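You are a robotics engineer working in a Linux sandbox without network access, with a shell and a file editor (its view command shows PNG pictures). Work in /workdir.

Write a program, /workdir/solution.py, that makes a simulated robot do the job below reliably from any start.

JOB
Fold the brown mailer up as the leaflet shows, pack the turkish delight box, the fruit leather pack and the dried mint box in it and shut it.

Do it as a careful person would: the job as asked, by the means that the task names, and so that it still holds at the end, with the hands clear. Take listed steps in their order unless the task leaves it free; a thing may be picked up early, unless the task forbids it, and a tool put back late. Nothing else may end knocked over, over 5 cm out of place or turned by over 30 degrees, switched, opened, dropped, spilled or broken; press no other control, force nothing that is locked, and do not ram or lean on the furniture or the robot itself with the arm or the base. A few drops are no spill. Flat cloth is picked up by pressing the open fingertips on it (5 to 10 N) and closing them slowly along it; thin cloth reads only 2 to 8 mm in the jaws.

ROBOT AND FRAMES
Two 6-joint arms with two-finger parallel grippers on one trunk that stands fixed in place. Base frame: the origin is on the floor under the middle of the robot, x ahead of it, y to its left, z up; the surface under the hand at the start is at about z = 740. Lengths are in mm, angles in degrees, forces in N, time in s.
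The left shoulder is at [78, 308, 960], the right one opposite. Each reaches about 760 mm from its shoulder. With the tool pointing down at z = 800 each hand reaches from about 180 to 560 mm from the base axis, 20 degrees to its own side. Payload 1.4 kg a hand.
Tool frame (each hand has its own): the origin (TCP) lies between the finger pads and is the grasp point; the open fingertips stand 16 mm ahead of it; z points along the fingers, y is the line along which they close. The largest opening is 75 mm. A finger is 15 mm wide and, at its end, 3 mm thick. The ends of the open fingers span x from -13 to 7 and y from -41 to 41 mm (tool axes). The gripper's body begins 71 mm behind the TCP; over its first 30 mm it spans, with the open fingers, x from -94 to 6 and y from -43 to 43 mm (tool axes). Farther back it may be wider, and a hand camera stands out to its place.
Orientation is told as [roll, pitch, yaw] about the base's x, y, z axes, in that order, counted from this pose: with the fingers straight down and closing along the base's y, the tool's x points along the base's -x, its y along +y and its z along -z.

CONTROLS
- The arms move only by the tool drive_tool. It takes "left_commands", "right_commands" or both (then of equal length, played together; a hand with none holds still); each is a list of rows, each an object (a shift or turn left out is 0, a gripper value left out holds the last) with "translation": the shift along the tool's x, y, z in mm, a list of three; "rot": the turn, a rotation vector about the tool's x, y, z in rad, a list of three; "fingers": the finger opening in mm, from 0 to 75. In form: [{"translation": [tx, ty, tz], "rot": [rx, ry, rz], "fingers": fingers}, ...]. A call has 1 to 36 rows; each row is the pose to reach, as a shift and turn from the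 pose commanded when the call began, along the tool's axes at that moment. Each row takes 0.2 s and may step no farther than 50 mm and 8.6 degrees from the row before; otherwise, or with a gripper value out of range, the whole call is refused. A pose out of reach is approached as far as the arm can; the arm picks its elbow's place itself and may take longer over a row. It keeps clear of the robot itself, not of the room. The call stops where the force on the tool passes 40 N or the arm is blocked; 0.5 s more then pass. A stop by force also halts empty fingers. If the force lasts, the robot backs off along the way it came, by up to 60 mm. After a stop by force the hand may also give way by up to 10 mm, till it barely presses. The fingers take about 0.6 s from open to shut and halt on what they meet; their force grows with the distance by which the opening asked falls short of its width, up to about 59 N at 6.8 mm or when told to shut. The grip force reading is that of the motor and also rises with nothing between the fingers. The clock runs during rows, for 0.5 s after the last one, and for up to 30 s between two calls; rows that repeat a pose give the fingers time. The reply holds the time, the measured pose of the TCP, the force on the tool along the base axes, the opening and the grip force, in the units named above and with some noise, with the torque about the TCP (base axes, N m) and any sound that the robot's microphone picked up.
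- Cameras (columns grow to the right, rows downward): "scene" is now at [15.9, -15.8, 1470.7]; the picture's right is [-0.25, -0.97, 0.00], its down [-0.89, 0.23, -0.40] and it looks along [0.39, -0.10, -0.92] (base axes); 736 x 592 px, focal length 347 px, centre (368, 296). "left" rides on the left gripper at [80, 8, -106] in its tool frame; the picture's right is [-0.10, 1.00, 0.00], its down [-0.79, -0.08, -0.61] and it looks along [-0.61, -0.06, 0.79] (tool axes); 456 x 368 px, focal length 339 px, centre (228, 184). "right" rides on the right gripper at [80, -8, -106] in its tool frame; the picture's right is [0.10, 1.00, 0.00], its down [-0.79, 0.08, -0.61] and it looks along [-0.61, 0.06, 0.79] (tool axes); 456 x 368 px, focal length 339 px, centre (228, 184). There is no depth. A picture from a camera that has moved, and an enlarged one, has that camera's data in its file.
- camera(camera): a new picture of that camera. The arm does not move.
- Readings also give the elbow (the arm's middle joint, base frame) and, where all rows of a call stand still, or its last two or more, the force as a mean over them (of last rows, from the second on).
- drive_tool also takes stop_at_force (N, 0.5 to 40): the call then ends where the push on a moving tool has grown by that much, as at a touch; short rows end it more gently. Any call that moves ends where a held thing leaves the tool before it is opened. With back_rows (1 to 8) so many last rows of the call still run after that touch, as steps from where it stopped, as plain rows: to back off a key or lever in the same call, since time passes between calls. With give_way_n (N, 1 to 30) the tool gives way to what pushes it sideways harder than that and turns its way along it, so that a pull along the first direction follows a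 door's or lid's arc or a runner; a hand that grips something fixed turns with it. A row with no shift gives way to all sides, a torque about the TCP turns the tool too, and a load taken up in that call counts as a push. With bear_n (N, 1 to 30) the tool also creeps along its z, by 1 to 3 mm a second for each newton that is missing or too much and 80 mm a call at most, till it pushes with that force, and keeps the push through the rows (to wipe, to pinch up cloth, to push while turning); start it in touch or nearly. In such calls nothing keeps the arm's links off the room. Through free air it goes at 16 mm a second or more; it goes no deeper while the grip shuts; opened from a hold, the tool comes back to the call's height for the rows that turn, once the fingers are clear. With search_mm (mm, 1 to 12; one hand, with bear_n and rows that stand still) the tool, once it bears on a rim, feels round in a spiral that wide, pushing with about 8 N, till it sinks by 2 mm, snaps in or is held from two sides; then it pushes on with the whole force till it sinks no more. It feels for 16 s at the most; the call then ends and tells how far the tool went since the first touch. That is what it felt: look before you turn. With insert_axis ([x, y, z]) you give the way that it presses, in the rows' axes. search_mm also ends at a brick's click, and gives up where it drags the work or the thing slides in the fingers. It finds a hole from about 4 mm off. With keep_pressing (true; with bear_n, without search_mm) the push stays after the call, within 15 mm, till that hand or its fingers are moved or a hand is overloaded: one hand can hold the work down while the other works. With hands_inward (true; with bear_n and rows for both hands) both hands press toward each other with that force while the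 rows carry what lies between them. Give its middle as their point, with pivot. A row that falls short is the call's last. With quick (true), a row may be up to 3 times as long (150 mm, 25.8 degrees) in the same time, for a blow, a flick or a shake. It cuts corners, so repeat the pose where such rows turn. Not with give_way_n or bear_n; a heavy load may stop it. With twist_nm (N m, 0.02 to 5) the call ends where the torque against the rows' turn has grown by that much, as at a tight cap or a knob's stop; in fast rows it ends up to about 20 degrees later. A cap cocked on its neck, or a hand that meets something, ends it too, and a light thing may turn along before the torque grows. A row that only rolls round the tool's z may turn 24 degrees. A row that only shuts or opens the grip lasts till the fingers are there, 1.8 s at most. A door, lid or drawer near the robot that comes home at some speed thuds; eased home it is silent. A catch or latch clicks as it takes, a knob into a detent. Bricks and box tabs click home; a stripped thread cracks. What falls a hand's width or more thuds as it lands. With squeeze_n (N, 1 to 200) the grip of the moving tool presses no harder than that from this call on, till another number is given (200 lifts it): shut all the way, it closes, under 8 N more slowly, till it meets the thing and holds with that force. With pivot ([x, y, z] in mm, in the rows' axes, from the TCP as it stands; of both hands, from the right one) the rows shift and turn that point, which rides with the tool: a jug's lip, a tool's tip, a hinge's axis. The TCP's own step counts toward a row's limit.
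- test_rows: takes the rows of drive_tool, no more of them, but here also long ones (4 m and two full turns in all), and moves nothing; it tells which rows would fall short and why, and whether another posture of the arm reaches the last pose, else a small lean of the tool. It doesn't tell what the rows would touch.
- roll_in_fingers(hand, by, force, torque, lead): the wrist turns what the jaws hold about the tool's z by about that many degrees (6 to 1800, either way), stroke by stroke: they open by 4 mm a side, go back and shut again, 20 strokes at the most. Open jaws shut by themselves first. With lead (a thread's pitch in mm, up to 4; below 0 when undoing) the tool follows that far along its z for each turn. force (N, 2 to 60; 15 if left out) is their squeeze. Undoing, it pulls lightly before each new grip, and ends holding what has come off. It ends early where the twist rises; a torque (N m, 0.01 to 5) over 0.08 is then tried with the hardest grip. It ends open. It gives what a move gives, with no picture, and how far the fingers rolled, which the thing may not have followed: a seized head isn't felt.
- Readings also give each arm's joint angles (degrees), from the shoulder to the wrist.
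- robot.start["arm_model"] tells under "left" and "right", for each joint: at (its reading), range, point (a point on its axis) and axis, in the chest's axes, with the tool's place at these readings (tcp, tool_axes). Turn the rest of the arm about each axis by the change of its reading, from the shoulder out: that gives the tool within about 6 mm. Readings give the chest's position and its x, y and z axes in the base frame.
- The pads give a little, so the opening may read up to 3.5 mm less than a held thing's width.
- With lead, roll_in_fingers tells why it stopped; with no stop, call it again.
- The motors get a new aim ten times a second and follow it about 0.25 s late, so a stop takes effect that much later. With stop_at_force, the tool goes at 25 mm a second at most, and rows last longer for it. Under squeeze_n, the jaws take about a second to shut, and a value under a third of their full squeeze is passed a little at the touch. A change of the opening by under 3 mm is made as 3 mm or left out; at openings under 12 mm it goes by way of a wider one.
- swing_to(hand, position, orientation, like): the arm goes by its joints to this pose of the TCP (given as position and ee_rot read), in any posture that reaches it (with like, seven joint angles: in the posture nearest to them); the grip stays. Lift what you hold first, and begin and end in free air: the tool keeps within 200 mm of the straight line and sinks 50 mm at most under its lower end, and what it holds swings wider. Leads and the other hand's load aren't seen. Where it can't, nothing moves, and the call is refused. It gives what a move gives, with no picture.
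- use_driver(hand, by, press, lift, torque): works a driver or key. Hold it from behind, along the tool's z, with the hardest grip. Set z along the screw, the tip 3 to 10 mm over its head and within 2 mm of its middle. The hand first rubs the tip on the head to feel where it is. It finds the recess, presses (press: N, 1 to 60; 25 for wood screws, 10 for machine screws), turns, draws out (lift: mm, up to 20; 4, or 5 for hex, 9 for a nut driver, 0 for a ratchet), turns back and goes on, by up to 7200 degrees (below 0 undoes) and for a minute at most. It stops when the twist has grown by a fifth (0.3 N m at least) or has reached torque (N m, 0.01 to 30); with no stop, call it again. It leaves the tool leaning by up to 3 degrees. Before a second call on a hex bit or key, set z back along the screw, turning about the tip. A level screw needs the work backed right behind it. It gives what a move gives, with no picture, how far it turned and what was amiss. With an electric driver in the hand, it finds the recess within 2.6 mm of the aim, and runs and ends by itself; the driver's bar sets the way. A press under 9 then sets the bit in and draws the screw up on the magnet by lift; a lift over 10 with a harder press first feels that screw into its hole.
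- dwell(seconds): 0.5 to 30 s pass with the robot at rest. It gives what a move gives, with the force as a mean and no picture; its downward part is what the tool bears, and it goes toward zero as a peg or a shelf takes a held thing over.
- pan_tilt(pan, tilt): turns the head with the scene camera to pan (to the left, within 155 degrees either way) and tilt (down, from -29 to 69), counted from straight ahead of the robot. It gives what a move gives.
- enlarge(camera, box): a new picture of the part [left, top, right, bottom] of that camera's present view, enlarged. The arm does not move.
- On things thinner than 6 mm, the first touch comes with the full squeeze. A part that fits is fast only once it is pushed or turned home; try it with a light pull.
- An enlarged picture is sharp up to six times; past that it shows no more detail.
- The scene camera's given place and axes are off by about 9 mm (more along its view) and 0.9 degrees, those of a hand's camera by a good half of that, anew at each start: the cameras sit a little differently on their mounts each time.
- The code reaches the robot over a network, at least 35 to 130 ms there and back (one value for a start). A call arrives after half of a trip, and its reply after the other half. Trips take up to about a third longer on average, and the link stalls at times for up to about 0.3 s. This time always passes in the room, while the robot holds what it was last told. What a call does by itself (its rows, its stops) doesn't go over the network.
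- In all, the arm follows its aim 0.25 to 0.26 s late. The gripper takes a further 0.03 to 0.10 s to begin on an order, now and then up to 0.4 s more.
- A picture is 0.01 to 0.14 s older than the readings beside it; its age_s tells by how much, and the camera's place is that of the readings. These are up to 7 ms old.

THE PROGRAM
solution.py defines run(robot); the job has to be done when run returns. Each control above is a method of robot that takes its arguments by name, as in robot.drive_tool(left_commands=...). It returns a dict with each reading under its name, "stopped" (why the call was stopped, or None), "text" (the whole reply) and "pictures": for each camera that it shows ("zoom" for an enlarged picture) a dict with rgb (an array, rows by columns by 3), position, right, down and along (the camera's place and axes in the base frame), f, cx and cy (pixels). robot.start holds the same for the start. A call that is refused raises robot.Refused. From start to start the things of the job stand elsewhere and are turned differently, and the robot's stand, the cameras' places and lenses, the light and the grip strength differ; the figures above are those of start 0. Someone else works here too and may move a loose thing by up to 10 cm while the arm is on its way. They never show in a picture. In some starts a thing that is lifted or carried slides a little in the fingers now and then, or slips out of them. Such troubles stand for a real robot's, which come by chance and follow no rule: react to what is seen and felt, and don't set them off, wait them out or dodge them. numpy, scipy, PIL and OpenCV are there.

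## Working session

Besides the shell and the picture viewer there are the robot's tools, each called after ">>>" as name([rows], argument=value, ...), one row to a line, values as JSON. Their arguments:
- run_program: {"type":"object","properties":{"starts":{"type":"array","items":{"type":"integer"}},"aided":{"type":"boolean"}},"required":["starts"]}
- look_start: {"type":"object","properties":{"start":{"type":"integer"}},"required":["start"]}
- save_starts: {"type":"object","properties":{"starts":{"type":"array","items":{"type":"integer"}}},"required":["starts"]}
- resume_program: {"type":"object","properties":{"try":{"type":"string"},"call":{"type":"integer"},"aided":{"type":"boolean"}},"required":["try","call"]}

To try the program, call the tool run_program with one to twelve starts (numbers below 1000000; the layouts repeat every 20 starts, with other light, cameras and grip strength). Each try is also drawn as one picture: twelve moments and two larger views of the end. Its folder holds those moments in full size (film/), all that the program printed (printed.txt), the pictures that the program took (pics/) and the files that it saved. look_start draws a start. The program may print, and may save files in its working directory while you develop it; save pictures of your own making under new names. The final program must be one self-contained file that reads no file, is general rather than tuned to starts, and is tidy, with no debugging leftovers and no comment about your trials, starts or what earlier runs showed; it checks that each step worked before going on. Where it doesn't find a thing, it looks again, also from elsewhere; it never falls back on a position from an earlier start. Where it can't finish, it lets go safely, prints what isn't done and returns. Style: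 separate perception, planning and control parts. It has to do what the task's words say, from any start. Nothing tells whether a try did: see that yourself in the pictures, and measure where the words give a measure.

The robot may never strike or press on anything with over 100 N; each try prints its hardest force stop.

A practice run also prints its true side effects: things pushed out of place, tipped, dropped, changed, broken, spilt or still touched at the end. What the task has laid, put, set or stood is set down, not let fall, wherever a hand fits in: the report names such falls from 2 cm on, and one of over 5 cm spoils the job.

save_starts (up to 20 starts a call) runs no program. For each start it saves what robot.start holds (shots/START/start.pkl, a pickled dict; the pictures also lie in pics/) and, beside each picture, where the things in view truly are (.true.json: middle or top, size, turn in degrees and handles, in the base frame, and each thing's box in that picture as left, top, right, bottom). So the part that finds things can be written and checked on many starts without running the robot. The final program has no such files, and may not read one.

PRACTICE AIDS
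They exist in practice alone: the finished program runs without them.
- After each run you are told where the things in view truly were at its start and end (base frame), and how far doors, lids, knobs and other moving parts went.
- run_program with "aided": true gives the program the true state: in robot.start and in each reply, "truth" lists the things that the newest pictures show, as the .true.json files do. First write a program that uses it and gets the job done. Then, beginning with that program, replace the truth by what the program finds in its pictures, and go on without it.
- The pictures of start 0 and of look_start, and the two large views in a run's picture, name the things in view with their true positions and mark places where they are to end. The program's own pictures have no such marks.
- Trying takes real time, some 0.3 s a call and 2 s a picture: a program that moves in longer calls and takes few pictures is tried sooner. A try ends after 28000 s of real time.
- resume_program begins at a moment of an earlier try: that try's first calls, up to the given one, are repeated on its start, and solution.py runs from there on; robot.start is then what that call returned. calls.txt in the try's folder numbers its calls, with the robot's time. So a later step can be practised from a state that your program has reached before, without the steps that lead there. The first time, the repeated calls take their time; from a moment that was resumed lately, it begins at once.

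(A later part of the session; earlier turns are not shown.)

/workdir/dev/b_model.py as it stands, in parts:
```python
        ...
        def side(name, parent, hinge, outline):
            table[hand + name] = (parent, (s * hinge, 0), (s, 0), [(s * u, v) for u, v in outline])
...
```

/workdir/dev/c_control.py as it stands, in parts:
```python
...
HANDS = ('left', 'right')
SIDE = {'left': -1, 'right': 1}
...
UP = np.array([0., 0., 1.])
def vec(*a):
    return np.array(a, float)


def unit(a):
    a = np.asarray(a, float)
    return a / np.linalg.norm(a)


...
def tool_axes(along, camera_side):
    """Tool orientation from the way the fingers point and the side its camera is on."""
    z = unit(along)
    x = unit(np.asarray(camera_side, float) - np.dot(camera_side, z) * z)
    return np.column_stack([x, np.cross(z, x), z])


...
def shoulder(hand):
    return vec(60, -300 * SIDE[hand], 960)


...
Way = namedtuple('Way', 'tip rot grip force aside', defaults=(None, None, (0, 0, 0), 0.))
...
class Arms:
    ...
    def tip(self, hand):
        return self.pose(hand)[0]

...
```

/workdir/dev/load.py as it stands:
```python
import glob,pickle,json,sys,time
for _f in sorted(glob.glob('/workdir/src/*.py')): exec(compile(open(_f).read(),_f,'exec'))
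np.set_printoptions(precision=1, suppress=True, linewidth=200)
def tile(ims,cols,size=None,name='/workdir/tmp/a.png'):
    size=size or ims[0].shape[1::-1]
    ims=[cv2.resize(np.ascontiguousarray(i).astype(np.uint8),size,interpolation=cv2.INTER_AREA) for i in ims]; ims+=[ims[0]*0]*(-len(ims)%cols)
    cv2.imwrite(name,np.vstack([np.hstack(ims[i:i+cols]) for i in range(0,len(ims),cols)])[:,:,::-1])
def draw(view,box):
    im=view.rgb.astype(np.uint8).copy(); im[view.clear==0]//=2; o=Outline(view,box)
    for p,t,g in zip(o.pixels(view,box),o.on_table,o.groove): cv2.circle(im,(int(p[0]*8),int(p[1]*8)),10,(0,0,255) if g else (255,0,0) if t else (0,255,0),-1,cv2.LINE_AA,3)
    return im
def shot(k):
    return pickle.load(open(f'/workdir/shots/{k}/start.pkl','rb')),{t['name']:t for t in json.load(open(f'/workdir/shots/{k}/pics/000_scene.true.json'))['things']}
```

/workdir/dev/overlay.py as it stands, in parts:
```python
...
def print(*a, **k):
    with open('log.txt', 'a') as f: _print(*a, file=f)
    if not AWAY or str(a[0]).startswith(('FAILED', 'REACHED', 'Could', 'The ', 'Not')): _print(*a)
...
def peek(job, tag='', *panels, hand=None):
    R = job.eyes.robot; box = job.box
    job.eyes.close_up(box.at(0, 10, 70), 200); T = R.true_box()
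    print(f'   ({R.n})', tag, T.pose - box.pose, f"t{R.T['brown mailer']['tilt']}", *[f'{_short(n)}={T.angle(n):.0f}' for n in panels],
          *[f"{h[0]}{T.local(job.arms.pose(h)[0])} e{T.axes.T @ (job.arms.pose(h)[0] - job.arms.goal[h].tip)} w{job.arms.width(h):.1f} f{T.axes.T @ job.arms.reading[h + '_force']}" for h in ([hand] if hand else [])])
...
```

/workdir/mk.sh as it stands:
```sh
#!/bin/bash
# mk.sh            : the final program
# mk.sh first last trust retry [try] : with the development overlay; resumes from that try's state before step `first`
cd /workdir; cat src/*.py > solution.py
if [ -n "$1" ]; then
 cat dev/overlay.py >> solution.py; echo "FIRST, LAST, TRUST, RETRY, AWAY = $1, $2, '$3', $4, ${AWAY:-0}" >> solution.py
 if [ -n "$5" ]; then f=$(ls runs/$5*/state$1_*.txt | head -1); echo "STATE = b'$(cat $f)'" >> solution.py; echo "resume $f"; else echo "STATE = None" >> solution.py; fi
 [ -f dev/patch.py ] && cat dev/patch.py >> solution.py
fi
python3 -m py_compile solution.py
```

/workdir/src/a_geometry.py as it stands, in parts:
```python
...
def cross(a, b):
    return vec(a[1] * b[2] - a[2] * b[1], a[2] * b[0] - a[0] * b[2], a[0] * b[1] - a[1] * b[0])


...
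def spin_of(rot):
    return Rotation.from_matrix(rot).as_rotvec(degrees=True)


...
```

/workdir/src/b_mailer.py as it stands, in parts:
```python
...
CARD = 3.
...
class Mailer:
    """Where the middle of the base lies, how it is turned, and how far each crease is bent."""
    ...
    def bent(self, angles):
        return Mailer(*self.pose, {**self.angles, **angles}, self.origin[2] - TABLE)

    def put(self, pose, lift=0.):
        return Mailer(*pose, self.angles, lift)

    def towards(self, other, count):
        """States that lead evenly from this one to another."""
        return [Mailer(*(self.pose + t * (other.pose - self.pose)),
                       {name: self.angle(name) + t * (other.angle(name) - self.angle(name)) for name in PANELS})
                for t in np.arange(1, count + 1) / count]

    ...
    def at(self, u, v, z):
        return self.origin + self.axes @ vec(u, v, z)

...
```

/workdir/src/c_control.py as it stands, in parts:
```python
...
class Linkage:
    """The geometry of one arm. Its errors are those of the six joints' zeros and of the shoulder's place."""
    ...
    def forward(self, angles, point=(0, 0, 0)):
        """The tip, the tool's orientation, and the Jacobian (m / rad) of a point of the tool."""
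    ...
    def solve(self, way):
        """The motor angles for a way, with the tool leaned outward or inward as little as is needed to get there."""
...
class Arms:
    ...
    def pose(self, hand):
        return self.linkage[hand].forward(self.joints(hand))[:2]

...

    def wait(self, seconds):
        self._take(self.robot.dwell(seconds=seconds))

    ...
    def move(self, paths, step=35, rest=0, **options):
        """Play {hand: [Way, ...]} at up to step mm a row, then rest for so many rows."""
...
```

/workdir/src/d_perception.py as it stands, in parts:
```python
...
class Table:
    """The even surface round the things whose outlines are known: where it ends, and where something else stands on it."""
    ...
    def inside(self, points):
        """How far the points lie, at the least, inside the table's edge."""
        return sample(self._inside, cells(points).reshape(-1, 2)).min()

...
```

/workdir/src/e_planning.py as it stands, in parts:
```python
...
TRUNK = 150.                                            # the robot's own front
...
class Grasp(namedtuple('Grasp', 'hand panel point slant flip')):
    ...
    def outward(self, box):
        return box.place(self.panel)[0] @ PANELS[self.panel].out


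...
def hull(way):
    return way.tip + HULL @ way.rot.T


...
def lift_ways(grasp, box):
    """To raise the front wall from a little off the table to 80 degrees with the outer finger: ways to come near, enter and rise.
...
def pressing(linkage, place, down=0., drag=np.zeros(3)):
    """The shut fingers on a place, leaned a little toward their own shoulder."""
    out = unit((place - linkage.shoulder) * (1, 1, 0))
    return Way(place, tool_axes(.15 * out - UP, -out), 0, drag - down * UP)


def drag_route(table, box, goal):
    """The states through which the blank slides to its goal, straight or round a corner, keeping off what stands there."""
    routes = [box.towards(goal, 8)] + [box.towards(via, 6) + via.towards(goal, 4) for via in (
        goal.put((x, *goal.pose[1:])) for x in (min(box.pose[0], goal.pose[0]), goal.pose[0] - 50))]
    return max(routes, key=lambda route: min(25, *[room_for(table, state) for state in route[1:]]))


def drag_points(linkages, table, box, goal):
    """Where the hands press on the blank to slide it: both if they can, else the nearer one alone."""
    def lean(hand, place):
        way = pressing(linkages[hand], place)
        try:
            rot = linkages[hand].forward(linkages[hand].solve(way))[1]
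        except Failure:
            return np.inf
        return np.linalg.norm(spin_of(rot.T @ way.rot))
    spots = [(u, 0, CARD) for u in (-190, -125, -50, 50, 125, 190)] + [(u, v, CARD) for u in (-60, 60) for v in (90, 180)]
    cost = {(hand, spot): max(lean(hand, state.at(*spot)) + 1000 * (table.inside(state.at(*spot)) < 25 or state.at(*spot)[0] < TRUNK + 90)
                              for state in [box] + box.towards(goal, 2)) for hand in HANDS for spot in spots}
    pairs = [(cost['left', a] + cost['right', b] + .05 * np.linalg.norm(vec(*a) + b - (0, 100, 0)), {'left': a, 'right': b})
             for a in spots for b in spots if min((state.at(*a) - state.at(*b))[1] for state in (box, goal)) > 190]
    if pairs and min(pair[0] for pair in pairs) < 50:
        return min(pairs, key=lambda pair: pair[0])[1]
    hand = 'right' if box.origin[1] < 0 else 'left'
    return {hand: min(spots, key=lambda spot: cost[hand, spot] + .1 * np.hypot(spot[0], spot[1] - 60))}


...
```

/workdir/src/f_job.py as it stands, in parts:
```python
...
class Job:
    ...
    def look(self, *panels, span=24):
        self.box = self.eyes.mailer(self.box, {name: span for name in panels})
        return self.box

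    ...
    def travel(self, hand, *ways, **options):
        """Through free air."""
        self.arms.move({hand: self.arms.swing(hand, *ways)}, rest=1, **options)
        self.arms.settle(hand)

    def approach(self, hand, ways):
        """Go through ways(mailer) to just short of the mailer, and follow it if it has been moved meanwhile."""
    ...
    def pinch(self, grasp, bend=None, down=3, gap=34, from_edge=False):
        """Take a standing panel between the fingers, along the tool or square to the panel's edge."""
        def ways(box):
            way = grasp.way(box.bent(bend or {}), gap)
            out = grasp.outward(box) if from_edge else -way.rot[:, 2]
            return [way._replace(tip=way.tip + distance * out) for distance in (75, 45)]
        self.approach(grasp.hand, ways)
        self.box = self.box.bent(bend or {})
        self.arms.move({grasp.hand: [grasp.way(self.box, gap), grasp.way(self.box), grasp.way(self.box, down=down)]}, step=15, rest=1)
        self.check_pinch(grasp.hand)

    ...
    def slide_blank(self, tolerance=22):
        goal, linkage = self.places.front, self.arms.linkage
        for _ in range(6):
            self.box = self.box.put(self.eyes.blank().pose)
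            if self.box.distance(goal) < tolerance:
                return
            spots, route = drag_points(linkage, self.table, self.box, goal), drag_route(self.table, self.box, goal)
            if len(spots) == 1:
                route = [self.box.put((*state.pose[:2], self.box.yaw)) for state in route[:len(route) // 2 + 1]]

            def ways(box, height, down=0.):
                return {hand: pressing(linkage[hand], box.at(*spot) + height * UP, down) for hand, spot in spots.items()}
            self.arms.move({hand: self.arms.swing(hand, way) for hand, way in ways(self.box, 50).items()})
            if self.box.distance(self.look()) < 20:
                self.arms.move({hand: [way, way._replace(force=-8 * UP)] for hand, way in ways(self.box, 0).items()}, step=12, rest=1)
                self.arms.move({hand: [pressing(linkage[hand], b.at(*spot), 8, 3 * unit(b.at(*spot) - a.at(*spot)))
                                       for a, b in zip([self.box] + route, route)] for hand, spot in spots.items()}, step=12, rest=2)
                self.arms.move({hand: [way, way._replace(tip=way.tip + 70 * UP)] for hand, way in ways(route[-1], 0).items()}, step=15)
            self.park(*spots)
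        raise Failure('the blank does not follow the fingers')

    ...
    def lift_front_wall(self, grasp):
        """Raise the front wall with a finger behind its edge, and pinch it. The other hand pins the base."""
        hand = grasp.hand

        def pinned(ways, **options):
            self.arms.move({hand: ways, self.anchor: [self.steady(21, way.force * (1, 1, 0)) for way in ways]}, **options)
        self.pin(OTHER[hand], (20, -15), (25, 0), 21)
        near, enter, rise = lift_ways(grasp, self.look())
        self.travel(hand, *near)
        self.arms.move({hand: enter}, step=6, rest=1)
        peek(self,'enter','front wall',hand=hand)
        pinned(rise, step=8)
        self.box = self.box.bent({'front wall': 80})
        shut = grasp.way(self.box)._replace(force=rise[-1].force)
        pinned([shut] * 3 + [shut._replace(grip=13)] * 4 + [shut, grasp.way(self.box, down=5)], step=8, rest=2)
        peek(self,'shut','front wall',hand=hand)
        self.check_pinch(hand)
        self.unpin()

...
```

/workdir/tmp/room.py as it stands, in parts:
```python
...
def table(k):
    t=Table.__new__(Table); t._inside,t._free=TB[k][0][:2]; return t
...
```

```bash
cd /workdir; for s in 19 5 0; do echo == $s; sed -n '/^4 fold/,$p' runs/094_start$s/log.txt | cut -c1-210; done
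```

```text
== 19
4 fold the front wall t=274
  [157] approach:1232<lever_front_wall:1506<fold_front_wall:1573 [357.  136.8 -88.8] t0 err [-0.   0.1 -0. ] 
   (163) ('rocked', 68.6) [ 3.  -1.1  0. ] t0 F=8 l[-26.5 -78.5  12.8] e[ 1.3  4.8 -8.5] w48.1 f[-0.9 -3.  14.6]
  [166] approach:1232<lever_front_wall:1506<<genexpr>:1574 [360.  135.8 -88.8] t0 err [-0.2  0.6  0. ] 
   (172) ('rocked', 73.3) [ 8.2 -0.5 -0. ] t0 F=32 l[-25.9 -86.4  16.3] e[ 0.8 -1.  -4.8] w61.2 f[ 1.8 -3.1 15.9]
  [176] approach:1232<pin:1328<lift_front_wall:1535 [368.  135.8 -88.8] t0 err [-0.7 -0.1  0. ] 
  [178] lift_front_wall:1536<fold_front_wall:1578 [368.  135.8 -88.8] t0 err [-0.7 -0.   0. ] 
   STOP 180 lift_front_wall:1538<fold_front_wall:1578 stopped in row 6 (left hand): the force on the tool passed its limit at 40 N (the readings are from after the 
FAILED stopped in row 6 (left hand): the force on the tool passed its limit at 40 N (the readings are from after the stop); the commanded pose is now the measured one  ['fold_front_wall:1578', 'lift_front_wall:
== 5
4 fold the front wall t=253
  [156] approach:1232<lever_front_wall:1506<fold_front_wall:1573 [ 395.8 -105.1  -89.2] t0 err [-0.1  0.  -0. ] 
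   (162) ('rocked', 74.2) [5.1 0.8 0. ] t0 F=4 r[ 23.4 -71.8  12.9] e[-2.  10.5 -5.8] w48.6 f[-0.7  0.1 17.3]
  [165] approach:1232<lever_front_wall:1506<<genexpr>:1574 [ 400.9 -104.2  -89.2] t0 err [-0.5 -0.4  0.1] 
   (171) ('rocked', 74.5) [ 6.5  2.3 -0.1] t0 F=5 r[ 27.6 -70.1  13.1] e[-0.8 10.5 -5.7] w49.3 f[ 0.7 -1.5 18.7]
  [174] approach:1232<lever_front_wall:1506<<genexpr>:1574 [ 406.9 -102.3  -89.2] t0 F=5 err [-0.1 -0.8 -0.1] 
   (180) ('rocked', 74.5) [7.1 0.6 0.1] t0 F=34 r[ 24.3 -81.8  17.5] e[-0.5 -0.  -1.1] w69.3 f[ 0.3 -4.6 20.3]
  [184] approach:1232<pin:1328<lift_front_wall:1535 [ 415.9 -102.5  -89.2] t0 err [-0.4 -0.8  0.2] 
  [187] approach:1232<pin:1328<lift_front_wall:1535 [ 415.9 -102.5  -89.2] t0 err [-0.4 -0.8  0.2] 
  [189] lift_front_wall:1536<fold_front_wall:1578 [ 415.9 -102.5  -89.2] t0 err [-0.4 -0.7  0.2] 
   (192) enter [ 0.4  0.7 -0.2] t0 F=14 r[ 31.4 -94.   11. ] e[ 0.4 -3.1 -0.3] w52.1 f[ 0.1 -1.4 -0.8]
   (195) shut [4.4 0.7 1.8] t0 F=79 r[ 30.6 -68.   55.8] e[2.2 2.6 4.6] w2.4 f[ 0.7 -2.2  6.8]
   (212) held [13.  -0.2 -0.2] t0 F=148 lfe=-26 r[27.9 -9.9 29.2] e[-2.  13.7  6.4] w6.6 f[-0.   3.3 17.6]
  [217] fold_front_wall:1587 [345.1   6.  -89.2] t0 F=88 lfe=-11 rfe=-11 err [-0.5 -0.2  0.3] F-0 lfe+1 rfe+0
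5 fold the left front ear t=385
  [220] approach:1232<pinch:1283<hold:1303 [345.1   6.  -89.2] t0 err [-0.5 -0.2  0.3] 
  [222] hold:1305<fold_front_ear:1592 [347.1   5.9 -89.2] t0 err [-0.1 -0.2  0.4] 
FAILED the left hand has missed the card  ['fold_front_ear:1593', 'pinch:1286', 'check_pinch:1275']
== 0
4 fold the front wall t=300
  [168] approach:1232<lever_front_wall:1506<fold_front_wall:1573 [357.2  63.4 -91. ] t0 err [ 0.   0.2 -0. ] 
   (174) ('rocked', 72.0) [11.  -1.2  0. ] t0 F=7 l[-22.9 -80.   14.1] e[ 1.9  6.5 -7.5] w51.1 f[-0.6 -3.2 16.2]
  [177] approach:1232<lever_front_wall:1506<<genexpr>:1574 [368.2  62.4 -91. ] t0 err [-0.6 -0.5  0. ] 
  [180] approach:1232<lever_front_wall:1506<<genexpr>:1574 [368.2  62.4 -91. ] t0 err [-0.6 -0.2 -0. ] 
   (186) ('rocked', 72.4) [ 6.6 -0.8  0. ] t0 F=27 l[-24.3 -88.4  17.1] e[ 1.2  0.5 -3.4] w61.2 f[ 2.  -1.8 19.4]
  [190] approach:1232<pin:1328<lift_front_wall:1535 [374.2  61.4 -91. ] t0 err [-0.2 -0.1  0. ] 
  [192] lift_front_wall:1536<fold_front_wall:1578 [374.2  61.4 -91. ] t0 err [-0.1 -0.2  0. ] 
   (195) enter [ 0.1  0.2 -0. ] t0 F=11 l[-29.7 -99.    8.3] e[ 0.1 -6.9 -0.4] w52.6 f[-0.7 -3.6  5.6]
   (198) shut [ 4.1  0.2 -1. ] t0 F=79 l[-29.2 -67.9  53.2] e[-0.7  2.   1.9] w2.5 f[ 1.1 -0.2  4.4]
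   (216) held [13.1  1.4  1. ] t0 F=146 lfe=-20 l[-27.3 -15.4  27.9] e[1.7 6.9 7.5] w6.8 f[-0.7  1.4 21. ]
  [221] fold_front_wall:1587 [345.1  -0.5 -90. ] t0 F=86 lfe=-8 rfe=-8 BAD [-1.4  0.3 -0.4] F-21 lfe+0 rfe-0
5 fold the left front ear t=422
  [224] approach:1232<pinch:1283<hold:1303 [345.1  -0.5 -90. ] t0 err [-1.6  0.4 -0.4] 
  [226] hold:1305<fold_front_ear:1592 [344.1  -0.5 -90. ] t0 err [-0.5  0.2 -0.4] 
  [234] fold_front_ear:1599 [345.1  -0.5 -91. ] t0 lfe=81 err [-1.1 -0.   0.2] lfe+2
6 fold the left back ear t=460
  [246] fold_back_ear:1611 [337.1   1.5 -90. ] t0 lbe=1 BAD [0.2 0.6 0. ] lbe+73
FAILED the left back ear stands at 1 degrees  ['fold_back_ear:1612', 'expect:1220']
```

```bash
cd /workdir; python3 - <<'E'
import re
def sub(f,a,b):
    s=open(f).read(); assert s.count(a)==1,(f,a,s.count(a)); open(f,'w').write(s.replace(a,b))
e='src/e_planning.py'; j='src/f_job.py'; c='src/c_control.py'
sub(e,'''    """The shut fingers on a place, leaned a little toward their own shoulder."""
    out = unit((place - linkage.shoulder) * (1, 1, 0))
    return Way(place, tool_axes(.15 * out - UP, -out), 0, drag - down * UP)
''','''    """The shut fingers on a place, leaned a little toward their own shoulder, with the camera out to the side."""
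    out = unit((place - linkage.shoulder) * (1, 1, 0))
    return Way(place, tool_axes(.15 * out - UP, 2 * SIDE[linkage.hand] * cross(out, UP) - out), 0, drag - down * UP)
''')
sub(e,'''def drag_points(linkages, table, box, goal):
    """Where the hands press on the blank to slide it: both if they can, else the nearer one alone."""
    def lean(hand, place):
        way = pressing(linkages[hand], place)
        try:
            rot = linkages[hand].forward(linkages[hand].solve(way))[1]
        except Failure:
            return np.inf
        return np.linalg.norm(spin_of(rot.T @ way.rot))
    spots = [(u, 0, CARD) for u in (-190, -125, -50, 50, 125, 190)] + [(u, v, CARD) for u in (-60, 60) for v in (90, 180)]
    cost = {(hand, spot): max(lean(hand, state.at(*spot)) + 1000 * (table.inside(state.at(*spot)) < 25 or state.at(*spot)[0] < TRUNK + 90)
                              for state in [box] + box.towards(goal, 2)) for hand in HANDS for spot in spots}
    pairs = [(cost['left', a] + cost['right', b] + .05 * np.linalg.norm(vec(*a) + b - (0, 100, 0)), {'left': a, 'right': b})
             for a in spots for b in spots if min((state.at(*a) - state.at(*b))[1] for state in (box, goal)) > 190]
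    if pairs and min(pair[0] for pair in pairs) < 50:
        return min(pairs, key=lambda pair: pair[0])[1]
    hand = 'right' if box.origin[1] < 0 else 'left'
''','''def drag_points(linkages, table, route):
    """Where the hands press on the blank to slide it along a route: both if they can, else the nearer one alone."""
    def awkwardness(hand, place):
        way = pressing(linkages[hand], place)
        try:
            rot = linkages[hand].forward(linkages[hand].solve(way))[1]
        except Failure:
            return np.inf
        return np.linalg.norm(spin_of(rot.T @ way.rot)) + 1000 * (table.inside(place) < 25) + max(0, TRUNK + 70 - hull(way)[:, 0].min())
    spots = [(u, 0, CARD) for u in (-190, -125, -50, 50, 125, 190)] + [(u, v, CARD) for u in (-60, 60) for v in (90, 180)]
    cost = {(hand, spot): max(awkwardness(hand, state.at(*spot)) for state in route[::2]) for hand in HANDS for spot in spots}
    pairs = [(cost['left', a] + cost['right', b] + .05 * np.linalg.norm(vec(*a) + b - (0, 100, 0)), {'left': a, 'right': b})
             for a in spots for b in spots if min((state.at(*a) - state.at(*b))[1] for state in route) > 225]
    if pairs and min(pair[0] for pair in pairs) < 60:
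        return min(pairs, key=lambda pair: pair[0])[1]
    hand = 'right' if route[0].origin[1] < 0 else 'left'
''')
sub(j,'''            spots, route = drag_points(linkage, self.table, self.box, goal), drag_route(self.table, self.box, goal)
''','''            route = drag_route(self.table, self.box, goal)
            spots = drag_points(linkage, self.table, [self.box] + route)
''')
sub(j,'''                self.arms.move({hand: [way, way._replace(tip=way.tip + 70 * UP)] for hand, way in ways(route[-1], 0).items()}, step=15)
''','''                self.arms.catch_up(*spots)
                self.arms.move({hand: [pressing(linkage[hand], self.arms.pose(hand)[0] + height * UP) for height in (0, 70)] for hand in spots}, step=15)
''')
sub(c,'''    def wait(self, seconds):''','''    def catch_up(self, *hands):
        """Lead hands that drag something on by as much as they trail their goals."""
        goals = {hand: self.goal[hand].tip for hand in hands}
        for _ in range(2):
            self.move({hand: [self.goal[hand]._replace(tip=self.goal[hand].tip + np.clip(goals[hand] - self.pose(hand)[0], -25, 25) * (1, 1, 0))]
                       for hand in hands}, step=8, rest=1)

    def wait(self, seconds):''')
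sub(j,'''        def ways(box):
            way = grasp.way(box.bent(bend or {}), gap)
            out = grasp.outward(box) if from_edge else -way.rot[:, 2]
            return [way._replace(tip=way.tip + distance * out) for distance in (75, 45)]
        self.approach(grasp.hand, ways)
        self.box = self.box.bent(bend or {})
        self.arms.move({grasp.hand: [grasp.way(self.box, gap), grasp.way(self.box), grasp.way(self.box, down=down)]}, step=15, rest=1)
''','''        def astride(box, distance):
            way = grasp.way(box.bent(bend or {}), gap)
            return way._replace(tip=grasp.way(box).tip + distance * (grasp.outward(box) if from_edge else -way.rot[:, 2]))
        self.approach(grasp.hand, lambda box: [astride(box, 75), astride(box, 45)])
        enter, self.box = astride(self.box, 0), self.box.bent(bend or {})
        self.arms.move({grasp.hand: [enter, grasp.way(self.box), grasp.way(self.box, down=down)]}, step=15, rest=1)
''')
sub(j,'''        near, enter, rise = lift_ways(grasp, self.look())
        self.travel(hand, *near)
        self.arms.move({hand: enter}, step=6, rest=1)
''','''        near, (low, _), _ = lift_ways(grasp, self.look())
        self.travel(hand, *near)
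        self.arms.move({hand: [low, low._replace(force=-3 * UP)]}, step=6, rest=1)
        _, enter, rise = lift_ways(grasp, self.box.put(self.box.pose, np.clip(self.arms.pose(hand)[0][2] - low.tip[2] + 2.5, 0, 6)))
        peek(self,('low',self.arms.pose(hand)[0]-low.tip),'front wall',hand=hand)
        self.arms.move({hand: enter}, step=6, rest=1)
''')
E
cat > tmp/dp.py <<'E'
exec(open('/workdir/dev/load.py').read())
NOM={h:Linkage(h) for h in HANDS}
for run,poses,goal in (('094_start2',[(329.9,-124.3,-108.2)],(362,-80,-90)),('094_start0',[(320.9,-249.2,-83.7),(343.9,-4.5,-91.7),(355.5,47.4,-91.7)],(362,80,-90)),('094_start14',[(281,-55,-118),(324,92,-111),(367,135,-109)],(362,150,-90)),('094_start19',[(284,-75,-86),(338,96,-87)],(362,150,-90))):
    t=Table.__new__(Table); t._inside,t._free,_,_=pickle.load(open(f'runs/{run}/table.pkl','rb'))
    for p in poses:
        r=[Mailer(*p)]+drag_route(t,Mailer(*p),Mailer(*goal)); d=drag_points(NOM,t,r)
        print(run,p,d,[round(min(hull(pressing(NOM[h],s.at(*q)))[:,0].min() for s in r)) for h,q in d.items()])
E
python3 tmp/dp.py; cat tmp/room.py | head -30
```

```text
094_start2 (329.9, -124.3, -108.2) {'left': (-125, 0, 3.0), 'right': (125, 0, 3.0)} [285, 235]
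094_start0 (320.9, -249.2, -83.7) {'left': (-125, 0, 3.0), 'right': (125, 0, 3.0)} [211, 229]
094_start0 (343.9, -4.5, -91.7) {'left': (-125, 0, 3.0), 'right': (125, 0, 3.0)} [282, 275]
094_start0 (355.5, 47.4, -91.7) {'left': (-125, 0, 3.0), 'right': (125, 0, 3.0)} [304, 279]
094_start14 (281, -55, -118) {'left': (-190, 0, 3.0), 'right': (60, 90, 3.0)} [206, 271]
094_start14 (324, 92, -111) {'left': (-190, 0, 3.0), 'right': (60, 90, 3.0)} [251, 306]
094_start14 (367, 135, -109) {'left': (-190, 0, 3.0), 'right': (190, 0, 3.0)} [239, 221]
094_start19 (284, -75, -86) {'left': (-60, 90, 3.0), 'right': (190, 0, 3.0)} [287, 242]
094_start19 (338, 96, -87) {'left': (-125, 0, 3.0), 'right': (125, 0, 3.0)} [276, 264]
exec(open('/workdir/dev/load.py').read())
import re
TB={int(re.search(r'start(\d+)',f)[1])%20:(pickle.load(open(f,'rb')),f) for f in sorted(glob.glob('/workdir/runs/*/table.pkl'))}
def table(k):
    t=Table.__new__(Table); t._inside,t._free=TB[k][0][:2]; return t
def maps(boxes={}):
    ims=[]
    for k in sorted(TB):
        d=TB[k][1][:-9]; f=sorted(glob.glob(d+'pics/*scene.png'))[1]; p=json.load(open(f[:-3]+'json')); p=dict(p.get('camera',p) if isinstance(p.get('camera'),dict) else p); p['rgb']=cv2.imread(f)[:,:,::-1]
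        v=View(p); tb=table(k); im=v.from_above(v.rgb); im[tb._inside<=6]*=vec(.4,.4,.9); im[tb._free<0]*=vec(1,.5,.5); im=cv2.resize(im.astype(np.uint8),None,fx=2,fy=2)
        for b,c in zip(boxes.get(k,[]),((255,0,0),(0,0,255),(0,160,0))):
            for o in footprint(b): cv2.polylines(im,[np.round(2*cells(o)).astype(np.int32)],True,c,1)
        im=np.ascontiguousarray(im[::-1,::-1]); cv2.putText(im,str(k),(4,18),0,.6,(255,255,0),2); ims.append(im)
    return ims
if __name__=='__main__':
  for P in eval(sys.argv[1]):
    b=Mailer(*P); print(P,' '.join(f"{k}:{room_for(table(k),b):.0f}" for k in sorted(TB) if room_for(table(k),b)<40),'| edge',' '.join(f"{k}:{table(k).inside([b.at(u,-125,0) for u in (-70,70)]):.0f}/{table(k).inside([b.at(u,-57,0) for u in (-90,90)]):.0f}" for k in sorted(TB) if table(k).inside([b.at(u,-125,0) for u in (-70,70)])<15))
  tile(maps({k:[Mailer(350,0,-90)] for k in TB}),3)
```

```bash
cd /workdir; AWAY=1 ./mk.sh 0 19 check 1
```

```text
(no output)
```

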